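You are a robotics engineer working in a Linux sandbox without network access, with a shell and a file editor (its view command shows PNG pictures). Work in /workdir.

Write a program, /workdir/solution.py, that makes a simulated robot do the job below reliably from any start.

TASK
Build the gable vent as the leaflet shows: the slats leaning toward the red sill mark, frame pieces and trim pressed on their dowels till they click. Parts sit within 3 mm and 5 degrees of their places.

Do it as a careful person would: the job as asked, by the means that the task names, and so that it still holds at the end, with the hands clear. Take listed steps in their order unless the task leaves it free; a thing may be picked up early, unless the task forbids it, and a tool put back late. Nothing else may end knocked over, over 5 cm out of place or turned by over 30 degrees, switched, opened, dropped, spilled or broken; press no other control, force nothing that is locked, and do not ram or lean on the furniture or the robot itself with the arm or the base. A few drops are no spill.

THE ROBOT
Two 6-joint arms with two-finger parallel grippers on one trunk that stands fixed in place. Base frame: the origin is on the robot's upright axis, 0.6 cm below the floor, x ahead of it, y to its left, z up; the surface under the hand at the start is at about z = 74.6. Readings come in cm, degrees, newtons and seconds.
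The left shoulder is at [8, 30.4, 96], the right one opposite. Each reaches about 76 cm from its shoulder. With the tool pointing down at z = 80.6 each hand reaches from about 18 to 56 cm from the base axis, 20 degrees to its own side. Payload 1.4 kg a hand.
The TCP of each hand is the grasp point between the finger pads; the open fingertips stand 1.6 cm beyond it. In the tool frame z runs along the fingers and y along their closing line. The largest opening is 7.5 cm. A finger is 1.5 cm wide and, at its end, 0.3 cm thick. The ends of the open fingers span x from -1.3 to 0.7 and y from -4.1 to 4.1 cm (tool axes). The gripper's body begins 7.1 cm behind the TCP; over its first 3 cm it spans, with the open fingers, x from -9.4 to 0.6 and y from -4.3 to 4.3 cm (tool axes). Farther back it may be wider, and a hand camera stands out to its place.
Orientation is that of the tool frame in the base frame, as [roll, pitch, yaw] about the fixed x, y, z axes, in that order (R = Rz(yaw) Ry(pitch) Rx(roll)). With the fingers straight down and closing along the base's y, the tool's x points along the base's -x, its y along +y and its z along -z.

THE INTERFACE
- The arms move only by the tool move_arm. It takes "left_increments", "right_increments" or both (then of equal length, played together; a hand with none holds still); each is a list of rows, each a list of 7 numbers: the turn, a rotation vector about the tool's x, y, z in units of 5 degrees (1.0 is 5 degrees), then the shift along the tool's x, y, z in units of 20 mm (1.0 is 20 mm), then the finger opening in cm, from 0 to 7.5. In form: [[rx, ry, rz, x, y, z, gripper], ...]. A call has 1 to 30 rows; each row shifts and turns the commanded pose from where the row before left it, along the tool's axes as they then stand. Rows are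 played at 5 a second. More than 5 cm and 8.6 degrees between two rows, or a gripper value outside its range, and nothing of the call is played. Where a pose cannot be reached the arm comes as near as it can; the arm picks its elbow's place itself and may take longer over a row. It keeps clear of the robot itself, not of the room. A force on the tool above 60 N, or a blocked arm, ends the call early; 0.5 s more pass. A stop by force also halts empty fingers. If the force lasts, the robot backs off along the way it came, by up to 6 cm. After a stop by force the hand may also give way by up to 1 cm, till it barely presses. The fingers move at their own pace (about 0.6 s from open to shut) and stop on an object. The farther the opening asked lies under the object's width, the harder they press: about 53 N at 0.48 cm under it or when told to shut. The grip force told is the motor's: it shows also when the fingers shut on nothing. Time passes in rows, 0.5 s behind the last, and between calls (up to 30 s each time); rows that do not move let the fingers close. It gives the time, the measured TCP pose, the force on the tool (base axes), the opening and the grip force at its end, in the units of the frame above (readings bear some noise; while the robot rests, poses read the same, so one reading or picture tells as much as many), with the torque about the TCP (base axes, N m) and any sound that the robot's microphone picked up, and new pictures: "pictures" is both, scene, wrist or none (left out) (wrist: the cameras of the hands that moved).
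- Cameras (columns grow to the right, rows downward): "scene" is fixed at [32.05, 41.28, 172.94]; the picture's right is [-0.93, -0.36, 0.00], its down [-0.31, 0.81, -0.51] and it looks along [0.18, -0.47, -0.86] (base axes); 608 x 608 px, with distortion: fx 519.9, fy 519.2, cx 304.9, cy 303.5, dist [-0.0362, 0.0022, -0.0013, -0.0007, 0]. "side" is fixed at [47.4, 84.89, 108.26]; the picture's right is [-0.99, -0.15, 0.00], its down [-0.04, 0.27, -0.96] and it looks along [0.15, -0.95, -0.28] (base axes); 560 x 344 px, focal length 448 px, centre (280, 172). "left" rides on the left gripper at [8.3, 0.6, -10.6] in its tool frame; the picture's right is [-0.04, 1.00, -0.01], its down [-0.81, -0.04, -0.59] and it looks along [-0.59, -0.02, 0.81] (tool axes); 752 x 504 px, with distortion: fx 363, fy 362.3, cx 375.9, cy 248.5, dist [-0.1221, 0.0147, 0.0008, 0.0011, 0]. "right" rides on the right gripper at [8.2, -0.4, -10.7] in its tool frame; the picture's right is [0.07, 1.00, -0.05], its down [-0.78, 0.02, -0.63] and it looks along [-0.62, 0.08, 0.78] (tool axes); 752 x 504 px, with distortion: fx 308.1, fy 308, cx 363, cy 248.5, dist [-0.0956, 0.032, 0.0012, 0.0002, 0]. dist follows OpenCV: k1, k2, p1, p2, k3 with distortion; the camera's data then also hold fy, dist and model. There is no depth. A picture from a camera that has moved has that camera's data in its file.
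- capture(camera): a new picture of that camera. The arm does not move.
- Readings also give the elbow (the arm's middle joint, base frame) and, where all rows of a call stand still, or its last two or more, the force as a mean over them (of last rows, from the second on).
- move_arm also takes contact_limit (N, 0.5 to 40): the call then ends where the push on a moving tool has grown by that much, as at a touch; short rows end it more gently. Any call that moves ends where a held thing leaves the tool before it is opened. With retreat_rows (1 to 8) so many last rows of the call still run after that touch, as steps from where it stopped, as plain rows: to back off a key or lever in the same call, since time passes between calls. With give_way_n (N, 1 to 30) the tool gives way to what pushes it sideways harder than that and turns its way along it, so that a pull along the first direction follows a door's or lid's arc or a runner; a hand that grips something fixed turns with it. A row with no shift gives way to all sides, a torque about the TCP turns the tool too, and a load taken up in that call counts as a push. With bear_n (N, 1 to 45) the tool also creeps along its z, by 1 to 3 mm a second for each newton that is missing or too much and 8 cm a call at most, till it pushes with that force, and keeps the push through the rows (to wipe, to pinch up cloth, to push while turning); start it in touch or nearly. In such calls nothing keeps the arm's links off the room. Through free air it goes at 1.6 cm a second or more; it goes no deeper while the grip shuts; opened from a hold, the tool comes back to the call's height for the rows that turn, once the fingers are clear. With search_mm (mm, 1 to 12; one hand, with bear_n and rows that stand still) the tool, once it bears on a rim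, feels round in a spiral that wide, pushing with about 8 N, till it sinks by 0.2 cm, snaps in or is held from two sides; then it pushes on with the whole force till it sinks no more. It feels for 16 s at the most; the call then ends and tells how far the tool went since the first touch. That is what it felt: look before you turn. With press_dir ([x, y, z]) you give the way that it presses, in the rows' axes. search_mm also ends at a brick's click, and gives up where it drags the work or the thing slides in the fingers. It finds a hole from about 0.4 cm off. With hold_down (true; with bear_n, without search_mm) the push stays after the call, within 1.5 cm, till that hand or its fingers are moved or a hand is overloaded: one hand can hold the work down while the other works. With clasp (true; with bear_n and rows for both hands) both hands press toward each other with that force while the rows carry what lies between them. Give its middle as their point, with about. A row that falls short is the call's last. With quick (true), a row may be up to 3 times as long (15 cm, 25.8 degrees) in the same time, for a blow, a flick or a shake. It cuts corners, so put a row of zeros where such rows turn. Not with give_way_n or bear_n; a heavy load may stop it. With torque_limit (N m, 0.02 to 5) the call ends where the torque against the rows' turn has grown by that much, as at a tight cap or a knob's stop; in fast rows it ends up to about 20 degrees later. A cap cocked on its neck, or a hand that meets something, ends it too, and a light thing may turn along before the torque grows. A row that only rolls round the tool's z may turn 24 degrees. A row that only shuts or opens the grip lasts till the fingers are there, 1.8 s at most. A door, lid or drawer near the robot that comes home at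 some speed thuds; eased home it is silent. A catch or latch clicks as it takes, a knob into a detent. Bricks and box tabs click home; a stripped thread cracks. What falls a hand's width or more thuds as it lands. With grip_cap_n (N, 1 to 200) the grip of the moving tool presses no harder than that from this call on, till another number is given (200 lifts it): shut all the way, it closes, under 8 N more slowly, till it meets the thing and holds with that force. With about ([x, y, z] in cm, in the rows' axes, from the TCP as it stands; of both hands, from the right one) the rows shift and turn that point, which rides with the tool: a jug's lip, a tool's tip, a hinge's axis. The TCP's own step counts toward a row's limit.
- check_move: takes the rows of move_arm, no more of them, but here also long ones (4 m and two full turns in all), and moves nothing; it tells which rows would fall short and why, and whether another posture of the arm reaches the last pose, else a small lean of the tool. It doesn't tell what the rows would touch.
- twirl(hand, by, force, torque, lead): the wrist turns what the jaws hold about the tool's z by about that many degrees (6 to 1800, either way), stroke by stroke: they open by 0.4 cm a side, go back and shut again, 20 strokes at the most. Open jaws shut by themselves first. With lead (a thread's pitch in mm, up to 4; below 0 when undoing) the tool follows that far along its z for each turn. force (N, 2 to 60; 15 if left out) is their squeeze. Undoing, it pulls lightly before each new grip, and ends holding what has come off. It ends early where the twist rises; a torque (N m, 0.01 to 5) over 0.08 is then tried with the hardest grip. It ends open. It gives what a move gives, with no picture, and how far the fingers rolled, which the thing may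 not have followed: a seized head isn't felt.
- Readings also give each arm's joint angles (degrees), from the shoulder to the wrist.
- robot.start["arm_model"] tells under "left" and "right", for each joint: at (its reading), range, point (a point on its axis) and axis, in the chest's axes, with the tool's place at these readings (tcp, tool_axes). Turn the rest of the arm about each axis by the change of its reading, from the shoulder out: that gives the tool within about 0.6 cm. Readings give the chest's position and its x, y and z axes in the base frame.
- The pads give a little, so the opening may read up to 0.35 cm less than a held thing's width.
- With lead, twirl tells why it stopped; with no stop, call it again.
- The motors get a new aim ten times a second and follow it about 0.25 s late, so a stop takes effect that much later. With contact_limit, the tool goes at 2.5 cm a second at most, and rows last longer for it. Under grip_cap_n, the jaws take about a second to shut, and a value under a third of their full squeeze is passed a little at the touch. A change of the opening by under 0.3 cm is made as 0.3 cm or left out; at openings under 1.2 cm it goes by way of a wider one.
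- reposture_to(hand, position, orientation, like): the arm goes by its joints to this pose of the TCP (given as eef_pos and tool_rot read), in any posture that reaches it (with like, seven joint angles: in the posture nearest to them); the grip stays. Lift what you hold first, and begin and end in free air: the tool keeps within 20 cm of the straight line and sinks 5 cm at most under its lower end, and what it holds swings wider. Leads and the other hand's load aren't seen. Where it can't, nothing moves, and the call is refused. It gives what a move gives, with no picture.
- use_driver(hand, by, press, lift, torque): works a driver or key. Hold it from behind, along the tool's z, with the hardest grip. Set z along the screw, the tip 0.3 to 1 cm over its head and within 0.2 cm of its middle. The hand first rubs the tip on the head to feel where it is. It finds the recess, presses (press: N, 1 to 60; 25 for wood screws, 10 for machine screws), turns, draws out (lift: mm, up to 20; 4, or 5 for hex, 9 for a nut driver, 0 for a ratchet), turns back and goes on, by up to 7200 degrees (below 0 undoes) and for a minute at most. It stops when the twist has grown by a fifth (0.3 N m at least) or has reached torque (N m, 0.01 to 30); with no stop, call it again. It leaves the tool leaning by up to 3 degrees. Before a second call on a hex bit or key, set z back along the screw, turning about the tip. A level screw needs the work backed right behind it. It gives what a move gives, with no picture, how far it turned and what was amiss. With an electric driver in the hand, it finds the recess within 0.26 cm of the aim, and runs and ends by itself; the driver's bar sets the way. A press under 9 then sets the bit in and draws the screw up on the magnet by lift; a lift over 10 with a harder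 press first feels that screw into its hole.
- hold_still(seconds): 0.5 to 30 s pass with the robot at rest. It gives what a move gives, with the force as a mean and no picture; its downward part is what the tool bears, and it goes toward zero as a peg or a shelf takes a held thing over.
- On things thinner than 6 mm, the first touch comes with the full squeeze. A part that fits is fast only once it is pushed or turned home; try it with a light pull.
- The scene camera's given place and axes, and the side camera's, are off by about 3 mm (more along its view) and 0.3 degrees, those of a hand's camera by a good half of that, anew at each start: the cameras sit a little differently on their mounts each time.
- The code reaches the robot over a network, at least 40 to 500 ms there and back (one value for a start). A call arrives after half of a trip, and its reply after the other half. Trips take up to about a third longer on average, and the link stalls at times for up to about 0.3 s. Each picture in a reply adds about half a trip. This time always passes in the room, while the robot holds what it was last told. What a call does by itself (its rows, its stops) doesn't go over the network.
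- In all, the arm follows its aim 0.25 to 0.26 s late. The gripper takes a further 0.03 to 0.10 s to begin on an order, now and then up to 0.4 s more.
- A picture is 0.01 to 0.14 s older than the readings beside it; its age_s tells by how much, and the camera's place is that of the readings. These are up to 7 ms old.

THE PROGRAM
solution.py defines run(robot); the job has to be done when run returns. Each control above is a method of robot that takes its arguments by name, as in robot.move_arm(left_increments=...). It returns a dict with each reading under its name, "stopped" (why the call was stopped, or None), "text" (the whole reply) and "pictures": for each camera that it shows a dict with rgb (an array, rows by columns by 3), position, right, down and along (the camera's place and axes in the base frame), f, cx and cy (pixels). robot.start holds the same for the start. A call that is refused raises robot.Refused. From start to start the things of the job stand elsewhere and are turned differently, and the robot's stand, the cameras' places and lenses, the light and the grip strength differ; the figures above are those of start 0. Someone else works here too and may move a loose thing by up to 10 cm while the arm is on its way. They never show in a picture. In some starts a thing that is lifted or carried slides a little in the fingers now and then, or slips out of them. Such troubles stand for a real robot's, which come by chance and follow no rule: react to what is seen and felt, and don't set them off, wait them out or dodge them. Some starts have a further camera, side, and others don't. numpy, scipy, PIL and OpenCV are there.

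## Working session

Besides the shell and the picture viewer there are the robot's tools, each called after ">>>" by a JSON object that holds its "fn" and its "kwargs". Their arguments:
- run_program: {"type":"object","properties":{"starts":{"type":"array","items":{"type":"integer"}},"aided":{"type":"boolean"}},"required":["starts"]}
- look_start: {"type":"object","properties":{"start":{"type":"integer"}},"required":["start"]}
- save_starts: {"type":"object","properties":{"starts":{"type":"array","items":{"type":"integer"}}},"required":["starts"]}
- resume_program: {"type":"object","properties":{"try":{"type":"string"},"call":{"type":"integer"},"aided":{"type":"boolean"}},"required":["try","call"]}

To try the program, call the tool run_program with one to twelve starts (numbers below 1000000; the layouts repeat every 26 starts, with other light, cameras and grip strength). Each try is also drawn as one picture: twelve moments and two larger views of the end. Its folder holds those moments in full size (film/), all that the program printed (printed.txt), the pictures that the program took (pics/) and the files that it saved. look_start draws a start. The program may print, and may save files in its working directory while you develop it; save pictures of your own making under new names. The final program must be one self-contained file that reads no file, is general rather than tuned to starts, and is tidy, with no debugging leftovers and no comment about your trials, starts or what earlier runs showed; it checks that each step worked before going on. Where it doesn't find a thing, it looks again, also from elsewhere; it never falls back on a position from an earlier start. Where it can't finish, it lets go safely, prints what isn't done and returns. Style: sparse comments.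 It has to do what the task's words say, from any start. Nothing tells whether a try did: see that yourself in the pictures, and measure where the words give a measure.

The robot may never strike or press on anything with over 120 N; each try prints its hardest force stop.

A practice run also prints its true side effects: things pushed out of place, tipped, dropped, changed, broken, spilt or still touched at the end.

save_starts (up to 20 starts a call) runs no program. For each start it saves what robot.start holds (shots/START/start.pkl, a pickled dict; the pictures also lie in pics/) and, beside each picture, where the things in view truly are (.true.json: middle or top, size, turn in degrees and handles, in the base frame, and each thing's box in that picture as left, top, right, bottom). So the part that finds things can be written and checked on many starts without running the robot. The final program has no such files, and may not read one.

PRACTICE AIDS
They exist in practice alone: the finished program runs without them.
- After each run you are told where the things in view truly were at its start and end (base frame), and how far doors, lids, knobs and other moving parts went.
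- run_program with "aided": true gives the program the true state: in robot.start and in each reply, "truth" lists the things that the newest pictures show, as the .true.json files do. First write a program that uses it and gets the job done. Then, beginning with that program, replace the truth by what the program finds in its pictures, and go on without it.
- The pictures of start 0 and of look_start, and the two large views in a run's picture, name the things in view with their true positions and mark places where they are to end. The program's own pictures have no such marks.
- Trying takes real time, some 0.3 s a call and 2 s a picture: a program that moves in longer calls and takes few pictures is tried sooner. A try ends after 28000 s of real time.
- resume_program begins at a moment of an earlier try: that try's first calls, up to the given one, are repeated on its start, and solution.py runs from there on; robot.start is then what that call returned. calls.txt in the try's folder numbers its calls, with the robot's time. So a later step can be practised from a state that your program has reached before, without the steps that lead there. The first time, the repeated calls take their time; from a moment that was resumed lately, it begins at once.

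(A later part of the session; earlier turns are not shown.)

```bash
cd /workdir && cat src/f_finding.py src/h_motion.py src/i_survey.py
```

```text
# ---------------------------------------------------------------- finding what has no place yet

WORK_AREA = np.array([(15, -75), (85, 75)])
BEARINGS = 24
FLAT = ("frame", "board")
HALF_TURNS = np.array([np.eye(4), *(turn(axis, 180) for axis in "zxy")])


class Clues:
    """A picture's straight edges, and coarse maps of where an edge has a material on one side."""

    def __init__(self, view):
        self.view, self.material, self.layers = view, None, None
        colour = view.rgb * view.gain @ OPPONENT.T
        colour = np.dstack([np.sqrt(colour[..., 0]) * 16, 128 + colour[..., 1:] * 4e4 / view.light[..., None]])
        finder = cv2.createLineSegmentDetector(cv2.LSD_REFINE_STD, 0.6)
        found = [finder.detect(layer)[0] for layer in cv2.split(np.clip(colour, 0, 255).astype(np.uint8))]
        ends = np.vstack([np.zeros((0, 2, 2)), *(f.reshape(-1, 2, 2) for f in found if f is not None)])
        self.ends = ends[(norm(ends[:, 1] - ends[:, 0]) > 22) & view.free(ends.mean(1))]
        a = np.radians(np.arange(BEARINGS) * 360 / BEARINGS)
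        self.ways, self.edges = np.c_[np.cos(a), np.sin(a)].astype(np.float32), []
        gx, gy = (cv2.resize(np.float32(g), None, fx=0.5, fy=0.5, interpolation=cv2.INTER_AREA) for g in view.slopes)
        xx, xy, yy = ((u * v).sum(-1) for u, v in ((gx, gx), (gx, gy), (gy, gy)))
        for c, s in self.ways[:BEARINGS // 2]:
            across = abs(c * c * xx + 2 * c * s * xy + s * s * yy)
            clear = np.maximum(np.sqrt(across) - 2.5 * np.sqrt(abs(xx + yy - across)) - 1.2 * view.grain, 0)
            self.edges.append(np.uint8(255 * clear / (clear + 0.01 * view.light[::2, ::2])))

    def map(self, material):
        if material != self.material:
            like, layers = np.float32(likeness(material, np.float32(self.view.rgb * self.view.gain))), []
            for way, edges in zip(self.ways, 2 * self.edges):
                beside = cv2.warpAffine(like, np.c_[2 * np.eye(2), 0.5 + 2.5 * way], edges.shape[::-1],
                                        flags=cv2.WARP_INVERSE_MAP | cv2.INTER_LINEAR)
                layer = cv2.dilate(np.uint8(edges * beside), np.ones((3, 3)))
                layers.append(cv2.blur(layer, (3, 3)))
            self.material, self.layers = material, np.array(layers)
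        return self.layers

    def support(self, material, uv, inward):
        cells = np.clip(uv, 0, self.view.size - 1).astype(int) // 2
        bearing = np.rint(heading(inward) * BEARINGS / 360).astype(int) % BEARINGS
        return self.map(material)[bearing, cells[..., 1], cells[..., 0]] / 255

    def rays(self, material, things):
        """Rays to both ends of the edges that no known thing explains; seen from above, the material is on their right."""
        view, ends = self.view, np.vstack([self.ends, self.ends[:, ::-1]])
        explained = np.zeros_like(view.blocked)
        for thing in things:
            for uv in view.project(outline(view, thing, [t for t in things if t is not thing], 2)[0]):
                cv2.circle(explained, np.rint(uv).astype(int).tolist(), 3, 1, -1)
        run = ends[:, 1] - ends[:, 0]
        spots = ends[:, :1] + np.linspace(0.1, 0.9, 9)[:, None] * run[:, None]
        like = view.likeness(material, spots + 2.5 * unit(run[:, None, ::-1] * (-1, 1))).mean(1)
        return view.rays(ends[(like > 0.5) & (lookup(explained, spots).mean(1) < 0.6)])


def at_height(view, rays, height):
    return view.eye + rays * ((height - view.eye[2]) / np.minimum(rays[..., 2], -0.05))[..., None]


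def along_edges(ends, length, step):
    """Poses with y along each edge, at every place where a longer edge of this length could have its middle."""
    run, middle = ends[:, 1] - ends[:, 0], ends.mean(1)
    inside = ((middle[:, :2] > WORK_AREA[0]) & (middle[:, :2] < WORK_AREA[1])).all(1)
    shifts = np.arange(-30, 31) * step
    i, k = np.nonzero((inside & (norm(run) > length / 4))[:, None] & (abs(shifts) < (length - norm(run)[:, None]) / 2 + step))
    poses, y = shift(middle[i] + unit(run[i]) * shifts[k, None]), unit(run[i])
    x = unit(np.cross(y, Z))
    poses[:, :3, :3] = np.stack([x, y, np.cross(x, y)], -1)
    return poses


class Finder:
    def __init__(self, world, views):
        self.world, self.views, self.clues = world, views, [Clues(view) for view in views]

    def level_guesses(self, material, half, heights, attitudes, things):
        poses = []
        for clues in self.clues:
            rays = clues.rays(material, things)
            for attitude, height in itertools.product(attitudes, heights):
                w, l, h = abs(attitude[:3, :3] @ half)
                edges = along_edges(at_height(clues.view, rays, self.world.table + height + 2 * h), 2 * l, 0.6)
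                poses.append(edges @ shift((w, 0, -h)) @ attitude)
        return np.concatenate(poses)

    def slanted_guesses(self, material, half, things):
        heights = self.world.table + grid(*[np.arange(0, 12, 0.4)] * 2)
        lines, merits = [], []

        def merit_of(ends):
            run, merit, seen = ends[:, :, 1] - ends[:, :, 0], 0, 0.5
            for other in (c for c in self.clues if c is not clues):
                uv = other.view.project(ends[:, :, :1] + np.linspace(0.1, 0.9, 5)[:, None] * run[:, :, None])
                side, free = (uv[:, :, -1:] - uv[:, :, :1])[..., ::-1] * (-1, 1), other.view.free(uv)
                merit = merit + np.maximum(*((other.support(material, uv, k * side) * free).mean(-1) for k in (-1, 1)))
                seen = seen + free.mean(-1)
            return merit / seen * np.sqrt(norm(run)) * (norm(run) < 2 * half[1] + 0.5) * (abs(unit(run)[..., 2]) < 0.75)

        for clues in self.clues:
            ends = at_height(clues.view, clues.rays(material, things)[:, None], heights)
            merit = in_batches(merit_of, ends, 20)
            best = np.argsort(-merit, 1)[:, :3]
            lines += list(np.take_along_axis(ends, best[..., None, None], 1).reshape(-1, 2, 3))
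            merits += list(np.take_along_axis(merit, best, 1).ravel())
        edges = along_edges(np.reshape(lines, (-1, 2, 3))[np.argsort(merits)[-150:]], 2 * half[1], 0.8)
        rolls = turn("y", np.arange(0, 360, 15))[:, None] @ shift(half * [(1, 0, -1), (-1, 0, -1)])
        poses = (edges[:, None] @ rolls.reshape(-1, 4, 4)).reshape(-1, 4, 4)
        return poses[poses[:, 2, 3] - abs(poses[:, 2, :3]) @ half > self.world.table - 0.5][-80000:]

    def rank(self, material, half, poses, things):
        """Orders poses of a box by how well the pictures bear it out."""
        def colour_match(some):
            core, like, seen = apply(some, grid((-0.6, 0.6), (-0.85, -0.3, 0.3, 0.85), [0]) * half), 0, 0.3
            for view in self.views:
                uv = view.project(core)
                like, seen = like + (view.likeness(material, uv) * view.free(uv)).mean(1), seen + view.free(uv).mean(1)
            for thing in things:
                like = like * (box_distance(apply(inv(thing.pose), core), thing.shape.boxes[:1]).min(1) > -0.1)
            return like / seen

        like = in_batches(colour_match, poses, 5000)
        index = np.argsort(-like)[:8000]
        index = index[like[index] > 0.2]
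        poses, met, total = poses[index], 0, 60
        for clues, k, (s, t) in itertools.product(self.clues, range(3), grid((-1, 1), (-1, 1))):
            view, (along, u, v) = clues.view, np.roll(np.eye(3), -k, 0) * [[1], [s], [t]]
            count = int(half[k] / 1.2) + 1
            spots = (u + v + (np.arange(count)[:, None] * 2 + 1 - count) / count * along) * half
            uv = view.project(apply(poses, np.vstack([spots, (u + v - along) * half, (u + v + along) * half, 0 * Z])))
            run = uv[:, -2] - uv[:, -3]
            inward = run[:, ::-1] * (-1, 1)
            inward *= np.sign((inward * (uv[:, -1] - uv[:, 0])).sum(1, keepdims=True))
            eye = apply(inv(poses), view.eye[None])[:, 0] - spots[0]
            weight = view.free(uv[:, :-3]) * ((np.maximum(eye @ u, eye @ v) > 0) * np.minimum(norm(run), 300) ** 0.7 / count)[:, None]
            met, total = met + (weight * clues.support(material, uv[:, :-3], inward[:, None])).sum(1), total + weight.sum(1)
        return poses[np.argsort(-met / total * np.sqrt(like[index]))]

    def guesses(self, kind, slanted):
        """Distinct likely poses, the best first."""
        world, shape = self.world, self.world.shapes[kind]
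        material, half, top, things = shape.material, shape.half, 0, [b.at(b.pose) for b in world.known()]
        if kind == "frame":
            material, half, top = "screen", np.array([*WINDOW, 0.01]) * world.size, shape.half[2]
        if kind in FLAT:
            poses = self.level_guesses(material, half, [2 * top], turn("z", (0, 90)), things)
        elif slanted:
            poses = self.slanted_guesses(material, half, things)
        else:
            poses = self.level_guesses(material, half, (0, 2 * BOARD[2] * world.size), turn("y", (0, 90)), things)
        poses = self.rank(material, half, poses, things) @ shift(-top * Z)
        while len(poses):
            yield poses[0]
            off = abs(apply(inv(poses[0]) @ poses, CORNERS * half)) - half
            poses = poses[abs(off).max((1, 2)) > 0.9]

    def judge(self, thing, looseness, **options):
        """Fits a guess; gives the evidence for it, its grade from 0 to 1, and the thing."""
        world, others = self.world, [b.at(b.pose) for b in self.world.known()]
        size_error = 0.6 * norm(world.belief.root(world.rows[:1])[0])
        errors = (0.05, 0.05, 1.5, 0.4, 0.4, 0.03, size_error) if thing.kind in FLAT else (2, 2, 1.5, 0.3, 0.3, 0.25)
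        fit = Fit(self.views, [thing], others, looseness * np.diag(errors), **options)
        thing, grade = Thing(thing.kind, thing.shape.scaled(1 + fit.growth), fit.pose), fit.quality
        for material, points, enough in thing.shape.patches:
            points = apply(thing.pose, points * thing.shape.half)
            like = np.concatenate([v.likeness(material, v.project(points))[v.sees(points, others)] for v in self.views])
            grade *= min((like.sum() + enough) / (len(like) + 1.5) / enough, 1)
        inner = apply(thing.pose, np.vstack([thing.shape.hull, thing.shape.hull * (0.3, 1, 0.3)]))
        overlap = -world.clearance(inner[None], 0, others)[0, 1:].min(initial=inner[:, 2].min() - world.table)
        grade *= ramp(overlap, 0.75, 0.25)
        return (grade - 0.3) * fit.count, grade, thing

    def best_way_round(self, kinds, thing):
        options, upright = [], 0.3 if self.world.edge is None else 0.08  # parts are laid out upright, but fall any way
        for kind in kinds:
            shape = thing.shape if kind == thing.kind else self.world.shapes[kind]
            for pose in thing.pose @ (HALF_TURNS[:2] if kind in FLAT else HALF_TURNS[::len(shape.flips)]):
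                evidence, grade, turned = self.judge(Thing(kind, shape, pose), 0.6, draws=400, spacing=4)
                options.append((evidence + upright * abs(evidence) * pose[2, 2], grade, turned))
        return max(options, key=lambda o: o[0])[1:]

    def find(self, kinds, least, slanted=False):
        """Gives places to the missing bodies of these kinds, which share one outline; tells whether it found any."""
        world, found = self.world, False
        while missing := [b for b in world.bodies if b.kind in kinds and b.local is None]:
            poses = [p for odd in {False, slanted} for p in itertools.islice(self.guesses(kinds[0], odd), 4 + len(missing))]
            options = [self.judge(missing[0].at(pose), 1, draws=600, spacing=9) for pose in poses]
            options = sorted(options, key=lambda o: -o[1] * np.sqrt(max(o[0], 1)))[:2]
            options = [self.best_way_round({b.kind for b in missing}, thing) for _, _, thing in options]
            grade, thing = max(options, key=lambda o: o[0], default=(0, None))
            if grade < least:
                break
            body, found = next(b for b in missing if b.kind == thing.kind), True
            world.correct((world.size * (thing.shape.half[1] / body.shape.half[1] - 1), 0))
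            body.put(max(thing.pose @ body.shape.flips, key=lambda T: T[2, 2]), 1, 0.7 if len(self.views) == 1 else 0.15)
            body.grade = grade
            if body.kind in FLAT:
                world.lay_flat(body)
        return found

    def table_edge(self):
        """The table's near edge: its inward normal and its distance from the robot."""
        angle, distance = grid(np.radians(np.arange(-25, 25, 0.3)), np.arange(12, 42, 0.3)).T
        lines = np.c_[np.cos(angle), np.sin(angle), distance]
        inland = np.min([lines @ (*b.middle[:2], -1) for b in self.world.known(*self.world.parts)], 0)
        lines = lines[inland >= min(10, inland.max())]
        normals = lines[:, None] * (1, 1, 0)
        points = normals * lines[:, None, 2:] + np.cross(Z, normals) * np.arange(-60, 61, 4)[:, None] + self.world.table * Z
        met, total = 0, 15
        for clues in self.clues:
            uv = clues.view.project(points)
            free = clues.view.free(uv)
            met = met + (clues.support("any", uv, np.gradient(uv, axis=1)[..., ::-1] * (-1, 1)) * free).sum(1)
            total = total + free.sum(1)
        return lines[np.argmax(met / total)]


# ---------------------------------------------------------------- moving and looking


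class Mishap(Exception):
    """A step didn't go as planned; `place` is where to look."""

    def __init__(self, what, place=None):
        super().__init__(what)
        self.place = place


class Halt(Mishap):
    """The robot ended a move early."""


class Rig:
    def __init__(self, robot):
        self.robot, self.world = robot, World(robot.start)
        self.planner, self.arms = Planner(self.world), self.world.arms
        self.reply, self.clicked = robot.start, False

    def take(self, reply):
        self.reply = reply
        self.clicked |= any(sound in str(reply.get("heard")) for sound in ("snap", "click"))
        for side, arm in self.arms.items():
            arm.q, arm.width = inverse(side, read_pose(reply, side)), reply[side + "_width"]
            arm.visit(arm.q)

    def play(self, arm, aims, rest=1, **options):
        """Sends the arm's aim through these postures, one row each unless a step is too long for that."""
        aims = [arm.aim, *aims]
        aims = np.vstack([arm.aim, *(joint_steps(arm.side, a, b, 4.8, 8.4) for a, b in zip(aims, aims[1:])),
                          *[aims[-1]] * rest])
        poses = forward(arm.side, aims)
        steps = between(np.eye(4), inv(poses[:-1]) @ poses[1:]) / (5, 5, 5, 2, 2, 2)
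        rows = np.c_[steps.round(7), np.full(len(steps), arm.opening)].tolist()
        for k in range(0, len(rows), 30):
            self.take(self.robot.move_arm(**{arm.side + "_increments": rows[k:k + 30]}, **options))
            arm.aim = aims[:k + 31][-1]
            trouble = self.reply["stopped"] or next((v for k, v in self.reply.items() if "out of reach" in k), None)
            if trouble:
                arm.aim, arm.goal, arm.droop = arm.q, arm.q, np.zeros(6)
            for hand in self.arms.values():
                if hand.held and hand.width < hand.clasp / 2:
                    part, hand.held = hand.held, None
                    part.forget()
                    raise Mishap(f"the {part.kind} slipped out of the fingers", hand.pose[:3, 3])
            if trouble:
                raise Halt(f"the {arm.side} arm was stopped: {trouble}", arm.pose[:3, 3])

    def follow(self, arm, path):
        """Moves through free air, and learns from where the joints come to rest."""
        arm.unsettle(False)
        self.play(arm, arm.lead(np.array(path), arm.q))
        arm.droop = np.clip(arm.droop + 0.6 * np.clip(path[-1] - arm.q, -2, 2), -4, 4)

    def push(self, arm, tools, forces, point):
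        """Goes through poses while exerting these forces at a point, which is given in tool axes."""
        path = arm.solve(np.array(tools))
        gives = [arm.give(q, force, apply(forward(arm.side, q), point)) for q, force in zip(path + arm.errors[0], forces)]
        arm.unsettle(True)
        self.play(arm, arm.lead(path, arm.goal) + gives)

    def travel(self, arm, goal):
        width = arm.width if arm.held else max(arm.width, arm.opening)
        stops, safe = self.planner.route(arm, goal, width)
        other = self.world.other(arm)
        if not safe and not other.held and abs(other.q - other.rest).max() > 5:
            self.go_through(other, self.planner.route(other, other.rest, other.width)[0])
            stops, safe = self.planner.route(arm, goal, width)
        if not safe:
            raise Mishap(f"no free way for the {arm.side} arm")
        self.go_through(arm, stops)

    def go_through(self, arm, stops):
        path = []
        for a, b in zip([arm.q, *stops], stops):
            if abs(b - a).max() > 0.3 or b is stops[-1]:
                near = b + (a - b) * min(0.5, 2.5 / (abs(b - a).max() + 1e-9))
                path += [*joint_steps(arm.side, a, near, 3.2, 7), (near + b) / 2, b]
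        self.follow(arm, path)

    def glide(self, arm, tool, cm=1.0):
        path = arm.solve(line(arm.pose, tool, cm, 4))
        if slack(path).min() < min(-1, slack(arm.q) - 1):
            raise Mishap(f"out of the {arm.side} arm's reach")
        self.follow(arm, path)

    def settle(self, arm, tool, tolerance, points=((0, 0, TIP),), loose=np.zeros(3), tries=6):
        """Corrects till the points, in tool axes, are where they should be; along `loose` it matters less."""
        droop = arm.droop
        for k in range(tries + 1):
            off = apply(arm.pose, points) - apply(tool, points)
            error = norm(off - 0.6 * np.outer(off @ loose, loose)).max()
            blocked = k > 2 and error > 0.4
            if blocked:
                arm.droop = droop
            if blocked or error < tolerance or k == tries:
                return error
            self.glide(arm, tool)

    def grip(self, arm, opening):
        arm.opening = float(np.clip(opening, 0, WIDEST))
        self.play(arm, [], 2)

    def look(self, *cameras, focus=None):
        self.take(self.robot.hold_still(seconds=0.5))
        views = [self.world.view(name, self.robot.capture(camera=name)["pictures"][name]) for name in cameras]
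        self.world.study(views, focus)
        return views

    def park(self, *arms):
        for arm in arms or self.arms.values():
            if arm.held:
                self.travel(arm, arm.solve(shift(8 * Z) @ self.planner.resting_place(arm)))
            elif abs(arm.q - arm.rest).max() > 5:
                self.travel(arm, arm.rest)

    def watch(self, arm, points, normals, headroom, seen=0, postures=()):
        q, better = self.planner.viewpoint(arm, points, normals, headroom, seen, postures)
        stops, safe = ([], False) if q is None else self.planner.route(arm, q, WIDEST)
        if not safe:
            return seen
        arm.opening = WIDEST
        with contextlib.suppress(Halt):
            self.go_through(arm, stops)
        return better


# ---------------------------------------------------------------- keeping track of the things

SLANTS = unit(np.array([(-1, 0, 1.5), (0, 1, 1.5), (0, -1, 1.5), (1, 0, 1.5)]))
SEEN = 0.43
SEARCHES = [(["frame"], 0.5), (["board"], 0.3), (["left jamb", "right jamb"], 0.56), (["slat"], 0.56), (["long trim"], 0.56),
            (["rail"], 0.56), (["short trim"], 0.56)]


def evidence(bodies, views):
    return sum((view.met.get(body, 0) for view in views for body in bodies), np.zeros((2, 2)))


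def gone(bodies, views):
    met = evidence(bodies, views)
    return met[0, 1] > 25 and agreement(met) < SEEN


class Surveyor(Rig):
    surveyed = False

    def tour(self, points, count):
        """Pictures of points from all sides, so many by each free hand."""
        normals, points = np.tile(SLANTS, (len(points), 1)), np.repeat(points, len(SLANTS), 0)
        views, seen, free = [], np.zeros(len(points)), [arm for arm in self.arms.values() if not arm.held]
        for arm in free:
            own = points[:, 1] * SIDE[arm.side] > (points[:, 1] * SIDE[arm.side]).max() - 130 / len(free)
            for _ in range(count):
                seen[own] = self.watch(arm, points[own], normals[own], 15, seen[own])
                views += self.look(arm.side)
            self.park(arm)
        return views

    def find_frame(self):
        world = self.world
        for attempt in range(6):
            for view in self.tour(self.table_points(), 1) if attempt > 3 else self.look("scene"):
                Finder(world, [view]).find(["frame"], 0.42)
            if world.frame.local is not None:
                return
            for arm in self.arms.values():
                self.travel(arm, arm.rest + (RANDOM.uniform(-35, 35), 0, 0, 0, 0, 0))
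        raise Mishap("the frame is nowhere to be seen")

    def table_points(self):
        return grid(range(26, 75, 8), range(-56, 57, 8), [self.world.table + 2])

    def survey(self, near=None):
        """Looks round a place, and over the whole table if that isn't enough, for all that has no place or has left it."""
        world, views = self.world, []
        self.park()
        if world.frame.local is None:
            self.find_frame()
            views += self.look("scene") + self.tour(apply(world.frame.pose, world.frame.shape.dowels * 1.3), 1)
            world.balance_colours(views)
        else:
            views += self.look("scene")
        if near is not None:
            views += self.tour(near * (1, 1, 0) + grid((-10, 0, 10), (-10, 0, 10), [world.table + 2]), 2)
            self.take_stock(views)
        if near is None or any(body.local is None for body in (world.frame, *world.parts)):
            self.take_stock(views + self.tour(self.table_points(), 4))
        self.surveyed = True

    def take_stock(self, views):
        world, frame = self.world, self.world.frame
        world.balance_colours(views)
        if frame.local is not None and len(world.stack(frame)) > 1 and gone(world.stack(frame), views):
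            moves = grid(*[range(-12, 13, 4)] * 2, range(-30, 31, 15))
            starts = shift(moves * (1, 1, 0)) @ frame.pose @ turn("z", moves[:, 2])
            if not any(world.trace([view], frame, starts, 0.52, (0.1, 0.1, 5), (1.5, 1.5, 0.1)) for view in views[:4]):
                raise Mishap("the vent isn't where it was")
        for body in world.known():
            if not body.fixed and not isinstance(body.parent, Arm) and len(world.stack(body)) == 1 and gone([body], views):
                body.forget()
        finder = Finder(world, views)
        world.study(views)
        for slanted in (False, True):
            for kinds, least in SEARCHES:
                if finder.find(kinds, least - 0.08 * slanted, slanted):
                    world.study(views)
        if frame.local is None:
            raise Mishap("the frame is nowhere to be seen")
        if world.edge is None:
            world.edge = finder.table_edge()
        world.farthest = max(world.farthest, *(apply(b.pose, b.shape.hull)[:, 0].max() + 2 for b in world.known()))

    def confirm(self, body, *cameras):
        views = self.look(*cameras, focus=body)
        grade = agreement(evidence([body], views))
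        if isinstance(body.parent, Arm) and grade < SEEN + 0.08:
            hand, slips = body.parent.pose, grid((-3, -1.5, 0, 1.5, 3), range(-45, 46, 15), (0, 1.2))
            starts = hand @ shift(slips * Z) @ turn("y", slips[:, 1]) @ body.local @ shift(slips[:, :1] * Y)
            if self.world.trace(views, body, starts, max(grade + 0.14, SEEN + 0.04), (1.5, 6, 1.5), (0.6, 0.15, 0.6), hand):
                views = self.look(*cameras, focus=body)
        if agreement(evidence([body], views)) < SEEN:
            raise Mishap(f"the {body.kind} isn't where it should be", body.middle)
        return views
```

```bash
cd /workdir && cat src/g_plan.py
```

```text
# ---------------------------------------------------------------- planning

NO = 40.0  # a cost from here on means that it can't be done
RANDOM = np.random.default_rng(0)
# A grasp's figures: which way round, place along the part, tilt, depth, gap beside the part, skew in yaw and in roll.
WAY, ALONG, TILT, DEPTH, GAP, YAW, ROLL = range(7)
FINGER_BALLS = [(0, 1.1, 0.65), (0, 0, 0.7), (-1.3, 0, 0.7), (-0.2, -1.5, 0.9), (-1.5, -1.5, 0.9), (-2.8, -1.5, 0.9),
                (-0.6, -3.3, 1.3), (-2.4, -3.3, 1.3), (-4.2, -3.3, 1.3), (-1.1, -5.5, 1.8), (-4.3, -5.5, 1.8),
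                (-7.5, -5.5, 1.8)]
ROUGH_HAND = np.array([(x, k * (r - 0.45), z, r, k) for x, z, r in FINGER_BALLS for k in (-1, 1)]
                      + [(x, y, -7.8, 2.3, 0) for x, y in grid((-7.8, -4.4, -1), (-3.4, 0, 3.4))]
                      + [(*ball, 0) for ball in HAND_BALLS])
ROUGH_RADII = np.r_[ROUGH_HAND[:, 3], np.full(sum(len(c) for _, c in LIMBS), LIMB_RADIUS)]
SHY_RADII = ROUGH_RADII + 1.3 * (ROUGH_RADII == LIMB_RADIUS)  # the robot keeps its arms farther apart than they are thick
LENS, GAZE = np.array([8.3, 0, -10.6]), np.array([-0.6, 0, 0.8])


def search(cheap, dear, low, high, count=3000, share=250, rounds=3, first=None, fixed=0):
    """Random search in a box. `dear` is only added for the samples that `cheap` ranks best. Best come first."""
    low, high = np.array(low, float), np.array(high, float)
    x = RANDOM.uniform(low, high, (count, len(low)))
    x = first(x) if first else x
    found, costs = x[:0], np.zeros(0)
    for k in range(rounds + 1):
        cost = in_batches(cheap, x, 500)
        best = np.argsort(cost + RANDOM.uniform(0, 6 if k == 0 else 20, len(x)))[:share]
        found, costs = np.vstack([found, x[best]]), np.r_[costs, cost[best] + dear(x[best])]
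        order = np.argsort(costs)
        found, costs = found[order], costs[order]
        x = np.repeat(found[:20], share // 12, 0)
        steps = RANDOM.normal(size=x.shape) * (high - low) * 0.12 / 2 ** k * (RANDOM.random(x.shape) < 0.6)
        x[:, fixed:] = np.clip(x + steps, low, high)[:, fixed:]
    return found, costs


def shortage(value, least, weight):
    """A cost that grows as a margin shrinks, and forbids what is under the least."""
    return np.where(value > least, weight / np.maximum(value, least), NO + weight / least + 2 * (least - value) / weight)


def strain(q):
    return shortage(slack(q), 2, 8) + (q[..., 4] / 70) ** 4


def crowding(gaps, weight=0.3):
    return (shortage(gaps, 0.06, weight) - weight / 3).sum(-1)


def grazing(tools):
    """The cost of a hand camera that looks level rather than down."""
    level = 1 + tools[..., 2, :3] @ GAZE
    return 2 * level + 5 * level ** 4


def rough_hand(tools, width):
    return apply(tools, ROUGH_HAND[:, :3] + np.multiply.outer(width, ROUGH_HAND[:, 4:] * Y) / 2)


def rough_arm(arm, q, width):
    return np.concatenate([rough_hand(arm.base @ forward(arm.side, q + arm.errors[0]), width), arm.limbs(q)], -2)


def ball_gap(a, b):
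    square = (a * a).sum(-1)[..., None] + (b * b).sum(-1)[..., None, :] - 2 * a @ np.swapaxes(b, -1, -2)
    return (np.sqrt(np.maximum(square, 0)) - SHY_RADII[:a.shape[-2], None] - SHY_RADII[:b.shape[-2]]).min((-1, -2))


class Handle:
    """A bar to be gripped across its x from the side of its z; `pose` places it in its part."""

    def __init__(self, pose, half, weight=1.0):
        self.pose, self.half, self.weight = pose, half, weight

    @classmethod
    def facing(cls, part, direction):
        pose = max(turn("y", (0, 90, 180, 270)), key=lambda T: T[:3, 2] @ direction)
        return cls(pose, abs(pose[:3, :3].T @ part.shape.half), part.shape.half.prod() / 30)

    def bounds(self, skew):
        high = np.array([1, self.half[1] - 1.2, 68, min(2 * self.half[2] - 0.1, 3.4), 1.3, 42 * skew, 30 * skew])
        low = -high
        low[[DEPTH, GAP]] = 0.35, 0.3
        return low, high

    def tools(self, x, skew=1):
        return (self.pose @ shift(x[:, [ALONG]] * Y + (self.half[2] - x[:, [DEPTH]]) * Z) @ turn("z", skew * x[:, YAW])
                @ turn("y", skew * x[:, ROLL]) @ turn("x", x[:, TILT]) @ turn("z", np.where(x[:, WAY] > 0, 90, -90))
                @ DOWN @ shift(-TIP * Z))

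    def opening(self, x):
        yaw, roll = np.radians(abs(x[:, [YAW, ROLL]])).T
        return 2 * (self.half[0] / np.cos(yaw) + (0.8 + x[:, DEPTH]) * np.tan(yaw) + x[:, DEPTH] * np.sin(roll) + x[:, GAP])

    def insecurity(self, x):
        bite = x[:, DEPTH] - self.half[0] * np.radians(abs(x[:, ROLL]))
        skew = abs(x[:, YAW]) * self.half[1] / 60 + abs(x[:, ROLL]) / 5 * max(self.half[0], 1)
        from_lens = box_distance(apply(inv(self.pose) @ self.tools(x), LENS[None])[:, 0], np.array([[0 * Z, self.half]]))
        return (shortage(bite, 0.3, 1.5) * (1 + self.weight * (x[:, ALONG] / 4) ** 2) + skew + (x[:, TILT] / 60) ** 2
                + (5 / np.maximum(from_lens - 1.5, 0.5)) ** 2 + NO * (self.opening(x) > WIDEST))


def mostly_straight(x):
    x[:, [YAW, ROLL]] *= RANDOM.random((len(x), 2)) < 0.45
    return x


def varied(x, costs, count):
    """The best grasp of each sort."""
    sorts = np.c_[x[:, WAY] > 0, np.rint(x[:, ALONG] / 1.2), np.rint(x[:, TILT] / 18)]
    index = np.sort(np.unique(sorts, axis=0, return_index=True)[1])
    return index[costs[index] < NO][:count]


class Grasp:
    def __init__(self, arm, handle, x, cost):
        self.arm, self.cost, self.width, self.up = arm, cost, 2 * handle.half[0], handle.pose[:3, 2]
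        self.tool, self.squared = handle.tools(x[None])[0], handle.tools(x[None], 0)[0]
        self.opening, self.depth = min(handle.opening(x[None])[0], WIDEST), x[DEPTH] / np.cos(np.radians(x[TILT]))


class Planner:
    def __init__(self, world):
        self.world, self.failed_grasps = world, []

    def picks(self, arm, part, handle, more_cheap=lambda x: 0, more_dear=lambda x: 0, skew=1):
        pose, things = part.pose, self.world.known()
        if part.kind == "slat" and abs(pose[2, 2]) > 0.9:  # a skew grip would wedge it in its rack
            skew = 0

        def cheap(x):
            tools = pose @ handle.tools(x)
            reach = np.maximum(*(strain(arm.solve_roughly(tools @ shift(-back * Z))) for back in (0, 5)))
            known_bad = sum(8 * np.exp(-norm(between(tool, tools) / (25, 25, 25, 4, 4, 4))) for tool in self.failed_grasps)
            return handle.insecurity(x) + reach + grazing(tools) / 2 + known_bad + more_cheap(x)

        def dear(x):
            tools, unrolled = pose @ handle.tools(x), pose @ handle.tools(x * (np.arange(7) != ROLL))
            squared = apply(shift(0.4 * Z) @ unrolled @ inv(handle.tools(x, 0)), part.shape.hull)
            swept = ramp(self.world.clearance(squared, 0, self.world.known(part))[:, 1:], -0.1, -0.5).sum(1)
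            return (crowding(self.world.hand_clearance(tools, handle.opening(x), things)) + 5 * skew * swept + more_dear(x)
                    + crowding(self.world.hand_clearance(tools @ shift(-6 * Z), WIDEST, [])))

        return search(cheap, dear, *handle.bounds(skew), count=6000, first=mostly_straight)

    def seatings(self, arm, part, seat, grips):
        """For grips in the part's axes: the cost of reaching the seat the better way round, and which way that is."""
        poses = self.world.seat_pose(seat) @ part.shape.flips[:2]
        tools = poses[:, None] @ grips
        up, threaded = poses[0, :3, 2], part.kind in ("rail", "short trim")
        steps = (-1.5 * up, (2 * part.shape.half[2] + 2) * up + (0.4 + threaded) * X)
        cost = np.maximum(*(strain(arm.solve_roughly(shift(step) @ tools)) for step in steps))
        pad = apply(grips, [[0, 0, 0.6]])[:, 0]
        tilt = np.degrees(np.arccos(np.clip(-grips[:, 2, 2], -1, 1)))
        awkward = (tilt / 35) ** 2 + (pad[:, 1] / part.shape.half[1] * 4) ** 2 + NO * (abs(grips[:, 0, 1]) < 0.98)
        return cost.min(0) + awkward + grazing(grips), cost.argmin(0)

    def room_at_seat(self, part, seat, grips, flips):
        """The cost of the hand's room at the seat, and how far above it a slat is better let go."""
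        heights = np.arange(0, 3.1 if part.kind == "slat" else 0.1, 0.6)
        tools = [self.world.seat_pose(seat) @ shift(up * Z) @ part.shape.flips[flips] @ grips for up in heights]
        width, things = 2 * part.shape.half[0] + 0.7, self.world.known(part)
        cost = np.array([crowding(self.world.hand_clearance(t, width, things)) for t in tools]) + heights[:, None]
        return cost.min(0), heights[cost.argmin(0)]

    def seating(self, arm, seat):
        """For the part as it is held: the cost of seating it, its way round, and the height at which to let go."""
        part, grips = arm.held, inv(arm.held.local)[None]
        reach, flips = self.seatings(arm, part, seat, grips)
        room, heights = self.room_at_seat(part, seat, grips, flips)
        return reach[0] + room[0], part.shape.flips[flips[0]], heights[0]

    def seating_cost(self, arm, part, seat, handle):
        def cheap(x):
            return self.seatings(arm, part, seat, handle.tools(x, 0))[0]

        def dear(x):
            grips = handle.tools(x, 0)
            return self.room_at_seat(part, seat, grips, self.seatings(arm, part, seat, grips)[1])[0]
        return cheap, dear

    def first_grasp(self, part, seat):
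        """The best way to take a part up, be it carried straight to its seat or handed over."""
        handle, options = Handle.facing(part, part.pose[2, :3]), []
        arms = [a for a in self.world.arms.values() if norm((part.middle - shoulder(a.side))[:2]) < 66 + part.shape.half[1]]
        for arm in arms if handle.pose[2, 2] > 0.9 else ():
            x, costs = self.picks(arm, part, handle, *self.seating_cost(arm, part, seat, handle))
            options.append(Grasp(arm, handle, x[0], costs[0]))
        for arm in arms if min([o.cost for o in options], default=NO) > 13 else ():
            x, costs = self.picks(arm, part, handle)
            index = varied(x, costs, 50)
            if len(index):
                k, _, taking = self.handover(arm, part, seat, handle.tools(x[index], 0), 2 * handle.half[0], costs[index])
                options.append(Grasp(arm, handle, x[index[k]], min(taking.cost + 2, costs[index[k]] / 4 + 0.7 * NO)))
        return min(options, key=lambda o: o.cost, default=None)

    def handover(self, giver, part, seat, grips, width, grip_costs):
        """Which of the giver's grips, the part's pose between the hands, and the other hand's grasp."""
        world, taker, handle = self.world, self.world.other(giver), Handle.facing(part, Z)
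        reach, room = self.seating_cost(taker, part, seat, handle)
        low, high = handle.bounds(0)
        low[GAP] = high[GAP] = 1.0
        x, costs = search(lambda x: handle.insecurity(x) + np.minimum(reach(x), 15), room, low, high, share=500, rounds=0)
        index = varied(x, np.minimum(costs, NO - 1), 70)
        x, costs, takes = x[index], costs[index], handle.tools(x[index])
        hands = rough_hand(takes, handle.opening(x))
        pairs = np.array([shortage(ball_gap(hand, hands), 0.9, 4) for hand in rough_hand(grips, width)])
        pairs += np.add.outer(grip_costs, costs)
        first, second = np.unravel_index(np.argsort(pairs, axis=None)[:120], pairs.shape)
        wrists = [apply(T, [[-4.4, 0, -22]])[:, 0] for T in (grips[first], takes[second])]
        left = unit(wrists[0] - wrists[1]) * SIDE[giver.side]
        ahead = unit(np.cross(left, wrists[0] + wrists[1]))
        level = shift(0 * left)
        level[:, :3, :3] = np.stack([ahead, left, np.cross(ahead, left)], 1)

        def unpack(y):
            k = y[:, 0].astype(int)
            poses = shift(y[:, 1:4]) @ turn("z", y[:, 4]) @ turn("x", y[:, 5]) @ turn("y", y[:, 6]) @ level[k]
            return k, poses, giver.solve_roughly(poses @ grips[first[k]]), taker.solve_roughly(poses @ takes[second[k]])

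        def cheap(y):
            k, poses, giving, taking = unpack(y)
            backed = [arm.solve_roughly(poses @ grip @ shift(-6 * Z))
                      for arm, grip in ((giver, grips[first[k]]), (taker, takes[second[k]]))]
            return (pairs[first[k], second[k]] + sum(map(strain, (giving, taking, *backed))) + (y[:, 3] - world.table) / 10
                    + 4 * ramp(world.inland(y[:, 1:4]), 14, 2))

        def dear(y):
            _, poses, giving, taking = unpack(y)
            arms, things = [rough_arm(giver, giving, width), rough_arm(taker, taking, 5)], world.known(part)
            gaps = [world.clearance(balls, ROUGH_RADII + 1.5, things) for balls in arms]
            gaps.append(world.clearance(apply(poses, part.shape.hull), 1.5, things))
            return sum(crowding(g.min(1, keepdims=True), 1) for g in gaps) + shortage(ball_gap(*arms), 0.8, 1)

        y, cost = search(cheap, dear, (0, 26, -16, world.table + 8, -45, -45, -100),
                         (len(first) - 1e-6, 52, 16, world.table + 28, 45, 45, 25), count=8000, share=150, fixed=1)
        (k,), (pose,) = unpack(y[:1])[:2]
        return first[k], pose, Grasp(taker, handle, x[second[k]], cost[0])

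    def pressing(self, point, newtons):
        """The arm and the pose of its shut fingers that bear on a point with the least twist in the wrist."""
        world, options = self.world, []

        def unpack(x):
            tools = turn("x", x[:, 0]) @ turn("y", x[:, 1]) @ turn("z", x[:, 2]) @ DOWN
            tips = apply(tools, FINGERTIPS)
            weights = np.exp((tips[..., 2].min(1, keepdims=True) - tips[..., 2]) / 0.03)
            return shift(point - np.einsum("nk,nkj->nj", weights / weights.sum(1, keepdims=True), tips)) @ tools

        for arm in world.arms.values():
            def cheap(x):
                q = arm.solve_roughly(unpack(x))
                give = arm.give(q + arm.errors[0], -newtons * Z, apply(inv(arm.base), point))
                return (strain(q) + strain(arm.solve_roughly(shift(3 * Z) @ unpack(x))) + abs(q[:, 5]) / 200
                        + 8 * np.log1p(((give / (25, 25, 25, 4, 4, 4)) ** 2).sum(1)))

            def dear(x):
                return crowding(world.hand_clearance(shift(0.5 * Z) @ unpack(x), 0, world.known()))

            x, costs = search(cheap, dear, (-33, -33, -180), (33, 33, 180), count=9000, share=100, rounds=4)
            options.append((costs[0], arm, unpack(x[:1])[0]))
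        return min(options, key=lambda o: o[0])

    def resting_place(self, arm):
        """A pose of the hand in which it can let go of its part, just above the table."""
        world, part = self.world, arm.held
        grip, things = inv(part.local), world.known(part)

        def unpack(x):
            poses = turn("z", x[:, 3]) @ turn("y", 90 * x[:, 0].astype(int))
            poses[:, :3, 3] = np.c_[x[:, 1], x[:, 2] * SIDE[arm.side], world.table + 0.5 + abs(poses[:, 2, :3]) @ part.shape.half]
            return poses

        def cheap(x):
            reach = sum(strain(arm.solve_roughly(shift(up * Z) @ unpack(x) @ grip)) for up in (0, 8))
            return reach + shortage(world.inland(unpack(x)[:, :3, 3]), 7, 20) + norm(x[:, 1:3] - (42, 30)) / 10

        def dear(x):
            return (crowding(world.clearance(apply(unpack(x), part.shape.hull), 0, things))
                    + crowding(world.hand_clearance(unpack(x) @ grip, arm.width + 1.5, things)))

        return unpack(search(cheap, dear, (0, 25, 8, -180), (3.99, 60, 58, 180), 12000, fixed=1)[0][:1])[0] @ grip

    def side_room(self, poses):
        """How far the frame's outline stays from all that lies on the table."""
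        frame = self.world.frame
        points = np.vstack([apply(b.pose, b.shape.hull) for b in self.world.known(frame) if b.parent is None] + [0 * Z])
        points = points[np.unique(np.rint(points[:, :2]), axis=0, return_index=True)[1]]

        def room(some):
            out = abs(apply(inv(some), points[abs(points[:, 1]) < 40]))
            return np.maximum(out[..., 0] - frame.shape.half[0], out[..., 1] - frame.shape.half[1]).min(-1, initial=4)
        return in_batches(room, poses, 300)

    def spot_cost(self, poses, seats):
        """How hard it is to reach the seats with the frame at these poses."""
        world, total = self.world, 0
        x = np.zeros((18, 7))
        x[:, [WAY, TILT, DEPTH]] = grid((-1, 1), range(-48, 49, 12), [1])
        for seat in seats:
            parts = [p for p in world.known() if p.kind == seat.kind and not p.fixed]
            half, costs = world.shapes[seat.kind].half, []
            grips = seat.local(world.size) @ Handle(shift((2 * half[2] + 2) * Z), half).tools(x)
            for arm in world.arms.values():
                far_side = sum(p.middle[1] * SIDE[arm.side] for p in parts) < 0
                reach = strain(arm.solve_roughly(shift(X) @ poses[:, None] @ grips))
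                costs.append((reach + (x[:, TILT] / 35) ** 2 + grazing(grips)).min(1) + 3 * far_side)
            middles = apply(poses, world.size * seat.place[None])[:, 0, :2]
            stretch = np.min([norm(middles - shoulder(side)[:2]) for side in SIDE], 0) * (seat.kind != "slat")
            total = total + np.min(costs, 0) / 2 + (np.maximum(stretch - 50, 0) / 3.5) ** 2
        return total

    def frame_way(self, seats, margin):
        """Poses that lead the frame between its neighbours to a spot that is better by a margin, if there is one."""
        world, frame = self.world, self.world.frame

        def unpack(cells):
            moves = (cells - start) * (2, 1, 7.5)
            return shift(frame.middle + moves * (1, 1, 0)) @ turn("z", heading(frame.pose[:2, 0]) + moves[:, 2])

        start, size = np.array([22, 30, 28]), (31, 61, 57)
        cells = grid(*(range(1, n - 1) for n in size)).astype(int)
        places = frame.middle[:2] + (cells - start)[:, :2] * (2, 1)
        cells = cells[(world.inland(places) > 5) & (abs(places[:, 1]) < max(abs(frame.middle[1]) + 2, 22))]
        corners = apply(unpack(cells), CORNERS[::2] * frame.shape.half)[..., 0]
        cells = cells[(corners.max(1) < world.farthest) & (corners.min(1) > 15)]
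        room = self.side_room(unpack(cells))
        toll, length = np.full((2, *size), 1e6)
        toll[tuple(cells.T)] = 3 * np.maximum(1.5 - room, 0) ** 2 + 1e6 * (room < -2.2)
        steps = grid(*[(-1, 0, 1)] * 3).astype(int)
        length[tuple(start)], strides = 0, norm(steps * (2, 1, 2))
        for _ in range(70):
            length = np.minimum(length, grey_erosion(length, structure=-strides.reshape(3, 3, 3)) + toll)
        costs = (length[tuple(cells.T)] / 25 + shortage(room, 0.5, 3)
                 + shortage(world.inland(apply(unpack(cells), frame.shape.dowels)).min(1), 0.8, 3))
        index = RANDOM.permutation(np.flatnonzero((costs < NO) & (unpack(cells)[:, 0, 3] < 58)))[:4000]
        if not len(index):
            return []
        costs = costs[index] + in_batches(lambda poses: self.spot_cost(poses, seats), unpack(cells[index]), 500)
        if costs.min() + margin > self.spot_cost(frame.pose[None], seats)[0]:
            return []
        way = [cells[index[costs.argmin()]]]
        while (way[-1] != start).any():
            way.append(way[-1] + steps[np.argmin(length[tuple((way[-1] + steps).T)] + 0.99 * strides)])
        way = np.array(way[::-1], float)
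        for _ in range(2):
            way[1:-1] = (way[:-2] + way[1:-1] + way[2:]) / 3
        return unpack(way)

    def frame_grasp(self, way):
        """The grasp on the frame or a piece of it that goes farthest along a way, and that part of the way."""
        world, frame = self.world, self.world.frame
        handles = [Handle(shift(centre) @ turn("z", 90 * (half[0] > half[1])), np.r_[np.sort(half[:2]), half[2]])
                   for centre, half in frame.shape.boxes[1:]]
        handles += [Handle(part.local, part.shape.half) for part in world.parts if part.fixed and part.kind != "slat"]
        things, options = world.known(*world.stack(frame)), []
        for handle, arm in itertools.product(handles, world.arms.values()):
            def reached(poses, grips):
                return np.all([slack(arm.solve_roughly(shift(up * Z) @ poses @ grips)) > 3 for up in (0, 3)], 0)

            def undone(good):
                left = 1 - np.cumprod(good, 0).mean(0)
                return 20 * left + 5 * (left > 0)

            some = way[np.linspace(1, len(way) - 1, 5).astype(int), None]
            x, costs = self.picks(arm, frame, handle, lambda x: undone(reached(some, handle.tools(x))), skew=0)
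            for k in varied(x, costs, 15):
                grasp = Grasp(arm, handle, x[k], costs[k])
                good = reached(way, grasp.tool) & (world.hand_clearance(way @ grasp.tool, grasp.opening, things).min(1) > 0.05)
                cost = grasp.cost - undone(reached(some[:, 0], grasp.tool)) + undone(good)
                options.append((cost, grasp, way[:np.cumprod(good).sum()]))
        return min((o for o in options if len(o[2]) > 1), key=lambda o: o[0], default=(NO, None, []))[1:]

    def path_gaps(self, arm, q, width):
        """Along postures: the least gap to the surroundings, and to the other arm."""
        world, other = self.world, self.world.other(arm)
        things = [body for body in world.known() if body is not arm.held and (not arm.held or body.parent is not arm.held)]
        balls, others = rough_arm(arm, q, width), rough_arm(other, other.q, other.width)
        gaps, between_arms = world.clearance(balls, ROUGH_RADII, things).min(1), ball_gap(balls, others)
        if arm.held:
            poses = arm.tool(q) @ arm.held.local
            gaps = np.minimum(gaps, world.clearance(apply(poses, arm.held.shape.hull), 0, things).min(1))
            load = box_distance(apply(inv(poses), others), arm.held.shape.boxes) - ROUGH_RADII
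            between_arms = np.minimum(between_arms, load.min(1))
        return gaps, between_arms

    def route(self, arm, goal, width):
        """Postures to pass on the way to a goal, and whether that way is safe."""
        ends = np.array([arm.q, goal])
        tools = arm.tool(ends)
        end_gaps = np.minimum(*self.path_gaps(arm, ends, width))

        def danger(stops):
            q = np.vstack([joint_steps(arm.side, a, b, 2.0, 7.0) for a, b in zip([arm.q, *stops], stops)])
            from_ends = norm(rough_hand(arm.tool(q), 0)[:, None] - rough_hand(tools, 0)).max(-1)
            wanted = np.minimum((end_gaps - 0.3 + 0.12 * from_ends).min(1), 2.5)
            return (wanted - np.minimum(*self.path_gaps(arm, q, width))).max()

        count = 400
        steps = RANDOM.uniform((-6, -5, -1), (4, 5, 14), (count, 2, 3)) * RANDOM.choice((0, 0.5, 1), (count, 2, 1))
        vias = arm.solve(shift(steps) @ tools @ shift(-norm(steps)[..., None] * RANDOM.random((count, 2, 1)) * Z))
        high = (arm.q + goal) / 2 + RANDOM.uniform((-15, -40, -15, -25, -20, -20), (15, 0, 15, 15, 20, 20), (count, 6))
        ways = [[a, *([m] if k % 2 else []), b, goal] for k, ((a, b), m) in enumerate(zip(vias, high))]
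        ways = [way for way in ways if slack(np.array(way)).min() > min(1, slack(ends).min() - 0.5)]
        ways.sort(key=lambda way: norm(np.diff([arm.q, *way], axis=0) * (1, 1, 1, 0.5, 0.5, 0.3)).sum())
        best = np.inf, [goal]
        for way in [[goal]] + ways[::4]:
            best = min(best, (danger(way), way), key=lambda pair: pair[0])
            if best[0] <= 0:
                break
        return best[1], best[0] < 0.3

    def viewpoint(self, arm, points, normals, headroom, seen, postures):
        """A posture that best adds to what is `seen` of points with these normals, clear of the other arm's postures."""
        world, lens, middle = self.world, arm.lens, points.mean(0)
        other = world.other(arm)
        others = rough_arm(other, np.array([other.q, *postures]), other.width)
        lens.pose, things = np.eye(4), world.known(arm.held)
        upward = np.degrees(np.arctan(0.2 * lens.size[1] / lens.focal[1]))

        def unpack(x):
            eyes = shift(middle) @ turn("z", x[:, 0]) @ turn("y", 90 + x[:, 1]) @ shift(-x[:, [2]] * Z)
            cameras = eyes @ turn("z", x[:, 3]) @ turn("x", x[:, 4] - upward) @ turn("y", x[:, 5])
            return cameras, arm.solve_roughly(cameras @ inv(arm.camera.local))

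        def sharpness(cameras, hidden=False):
            rays = cameras[:, None, :3, 3] - points
            gain = lens.free(lens.project(apply(inv(cameras), points)), 15) * 25 / np.maximum(norm(rays), 17)
            gain = gain * np.maximum((unit(rays) * normals).sum(-1), 0) ** 2
            if hidden:
                offsets = others[len(others) // 2] - points[:, None]
                along = np.clip(np.einsum("pbk,npk->npb", offsets, unit(rays)), 0, norm(rays)[..., None])
                gain = gain * ((offsets ** 2).sum(-1) - along ** 2 > (ROUGH_RADII + 0.5) ** 2).all(-1)
            return np.maximum(gain, seen)

        def blindness(gain):
            return 30 * (1 - np.sqrt(gain).mean(1))

        def cheap(x):
            cameras, q = unpack(x)
            hands = rough_hand(cameras @ inv(arm.camera.local), WIDEST)[:, ::6]
            cramped = (hands[..., 2].min(1) < world.table + headroom) | (norm(hands[:, :, None] - others[0, ::3]).min((1, 2)) < 7)
            cost = strain(q) + 30 + abs(q - arm.q).max(1) / 120 + NO * cramped
            cost[cost < 45] += blindness(sharpness(cameras[cost < 45])) - 30
            return cost

        def dear(x):
            cameras, q = unpack(x)
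            balls = rough_arm(arm, q, WIDEST)
            return (blindness(sharpness(cameras, True)) - blindness(sharpness(cameras))
                    + shortage(ball_gap(balls[:, None], others).min(1), 2, 6)
                    + crowding(world.clearance(balls, ROUGH_RADII + 2.5, things).min(1, keepdims=True))
                    + shortage((balls[..., 2] - ROUGH_RADII).min(1) - world.table - headroom, 0.1, 0.3))

        x, costs = search(cheap, dear, (-180, 15, 15, -180, -12, -25), (180, 90, 48, 180, 12, 25), count=9000, share=100)
        cameras, q = unpack(x[:1])
        gain = sharpness(cameras, True)
        return (q[0], gain[0]) if costs[0] < NO + blindness(gain) else (None, seen)


def joint_steps(side, a, b, cm, degrees):
    """Postures from a to b, so close that the tool moves no more than this between two."""
    count = 1
    while True:
        q = np.linspace(a, b, count + 1)
        poses = forward(side, q)
        far, turned = apart(poses[:-1], poses[1:])
        excess = max(far.max() / cm, turned.max() / degrees, abs(b - a).max() / count / degrees / 1.3)
        if excess <= 1:
            return q[1:]
        count = int(count * excess) + 1
```

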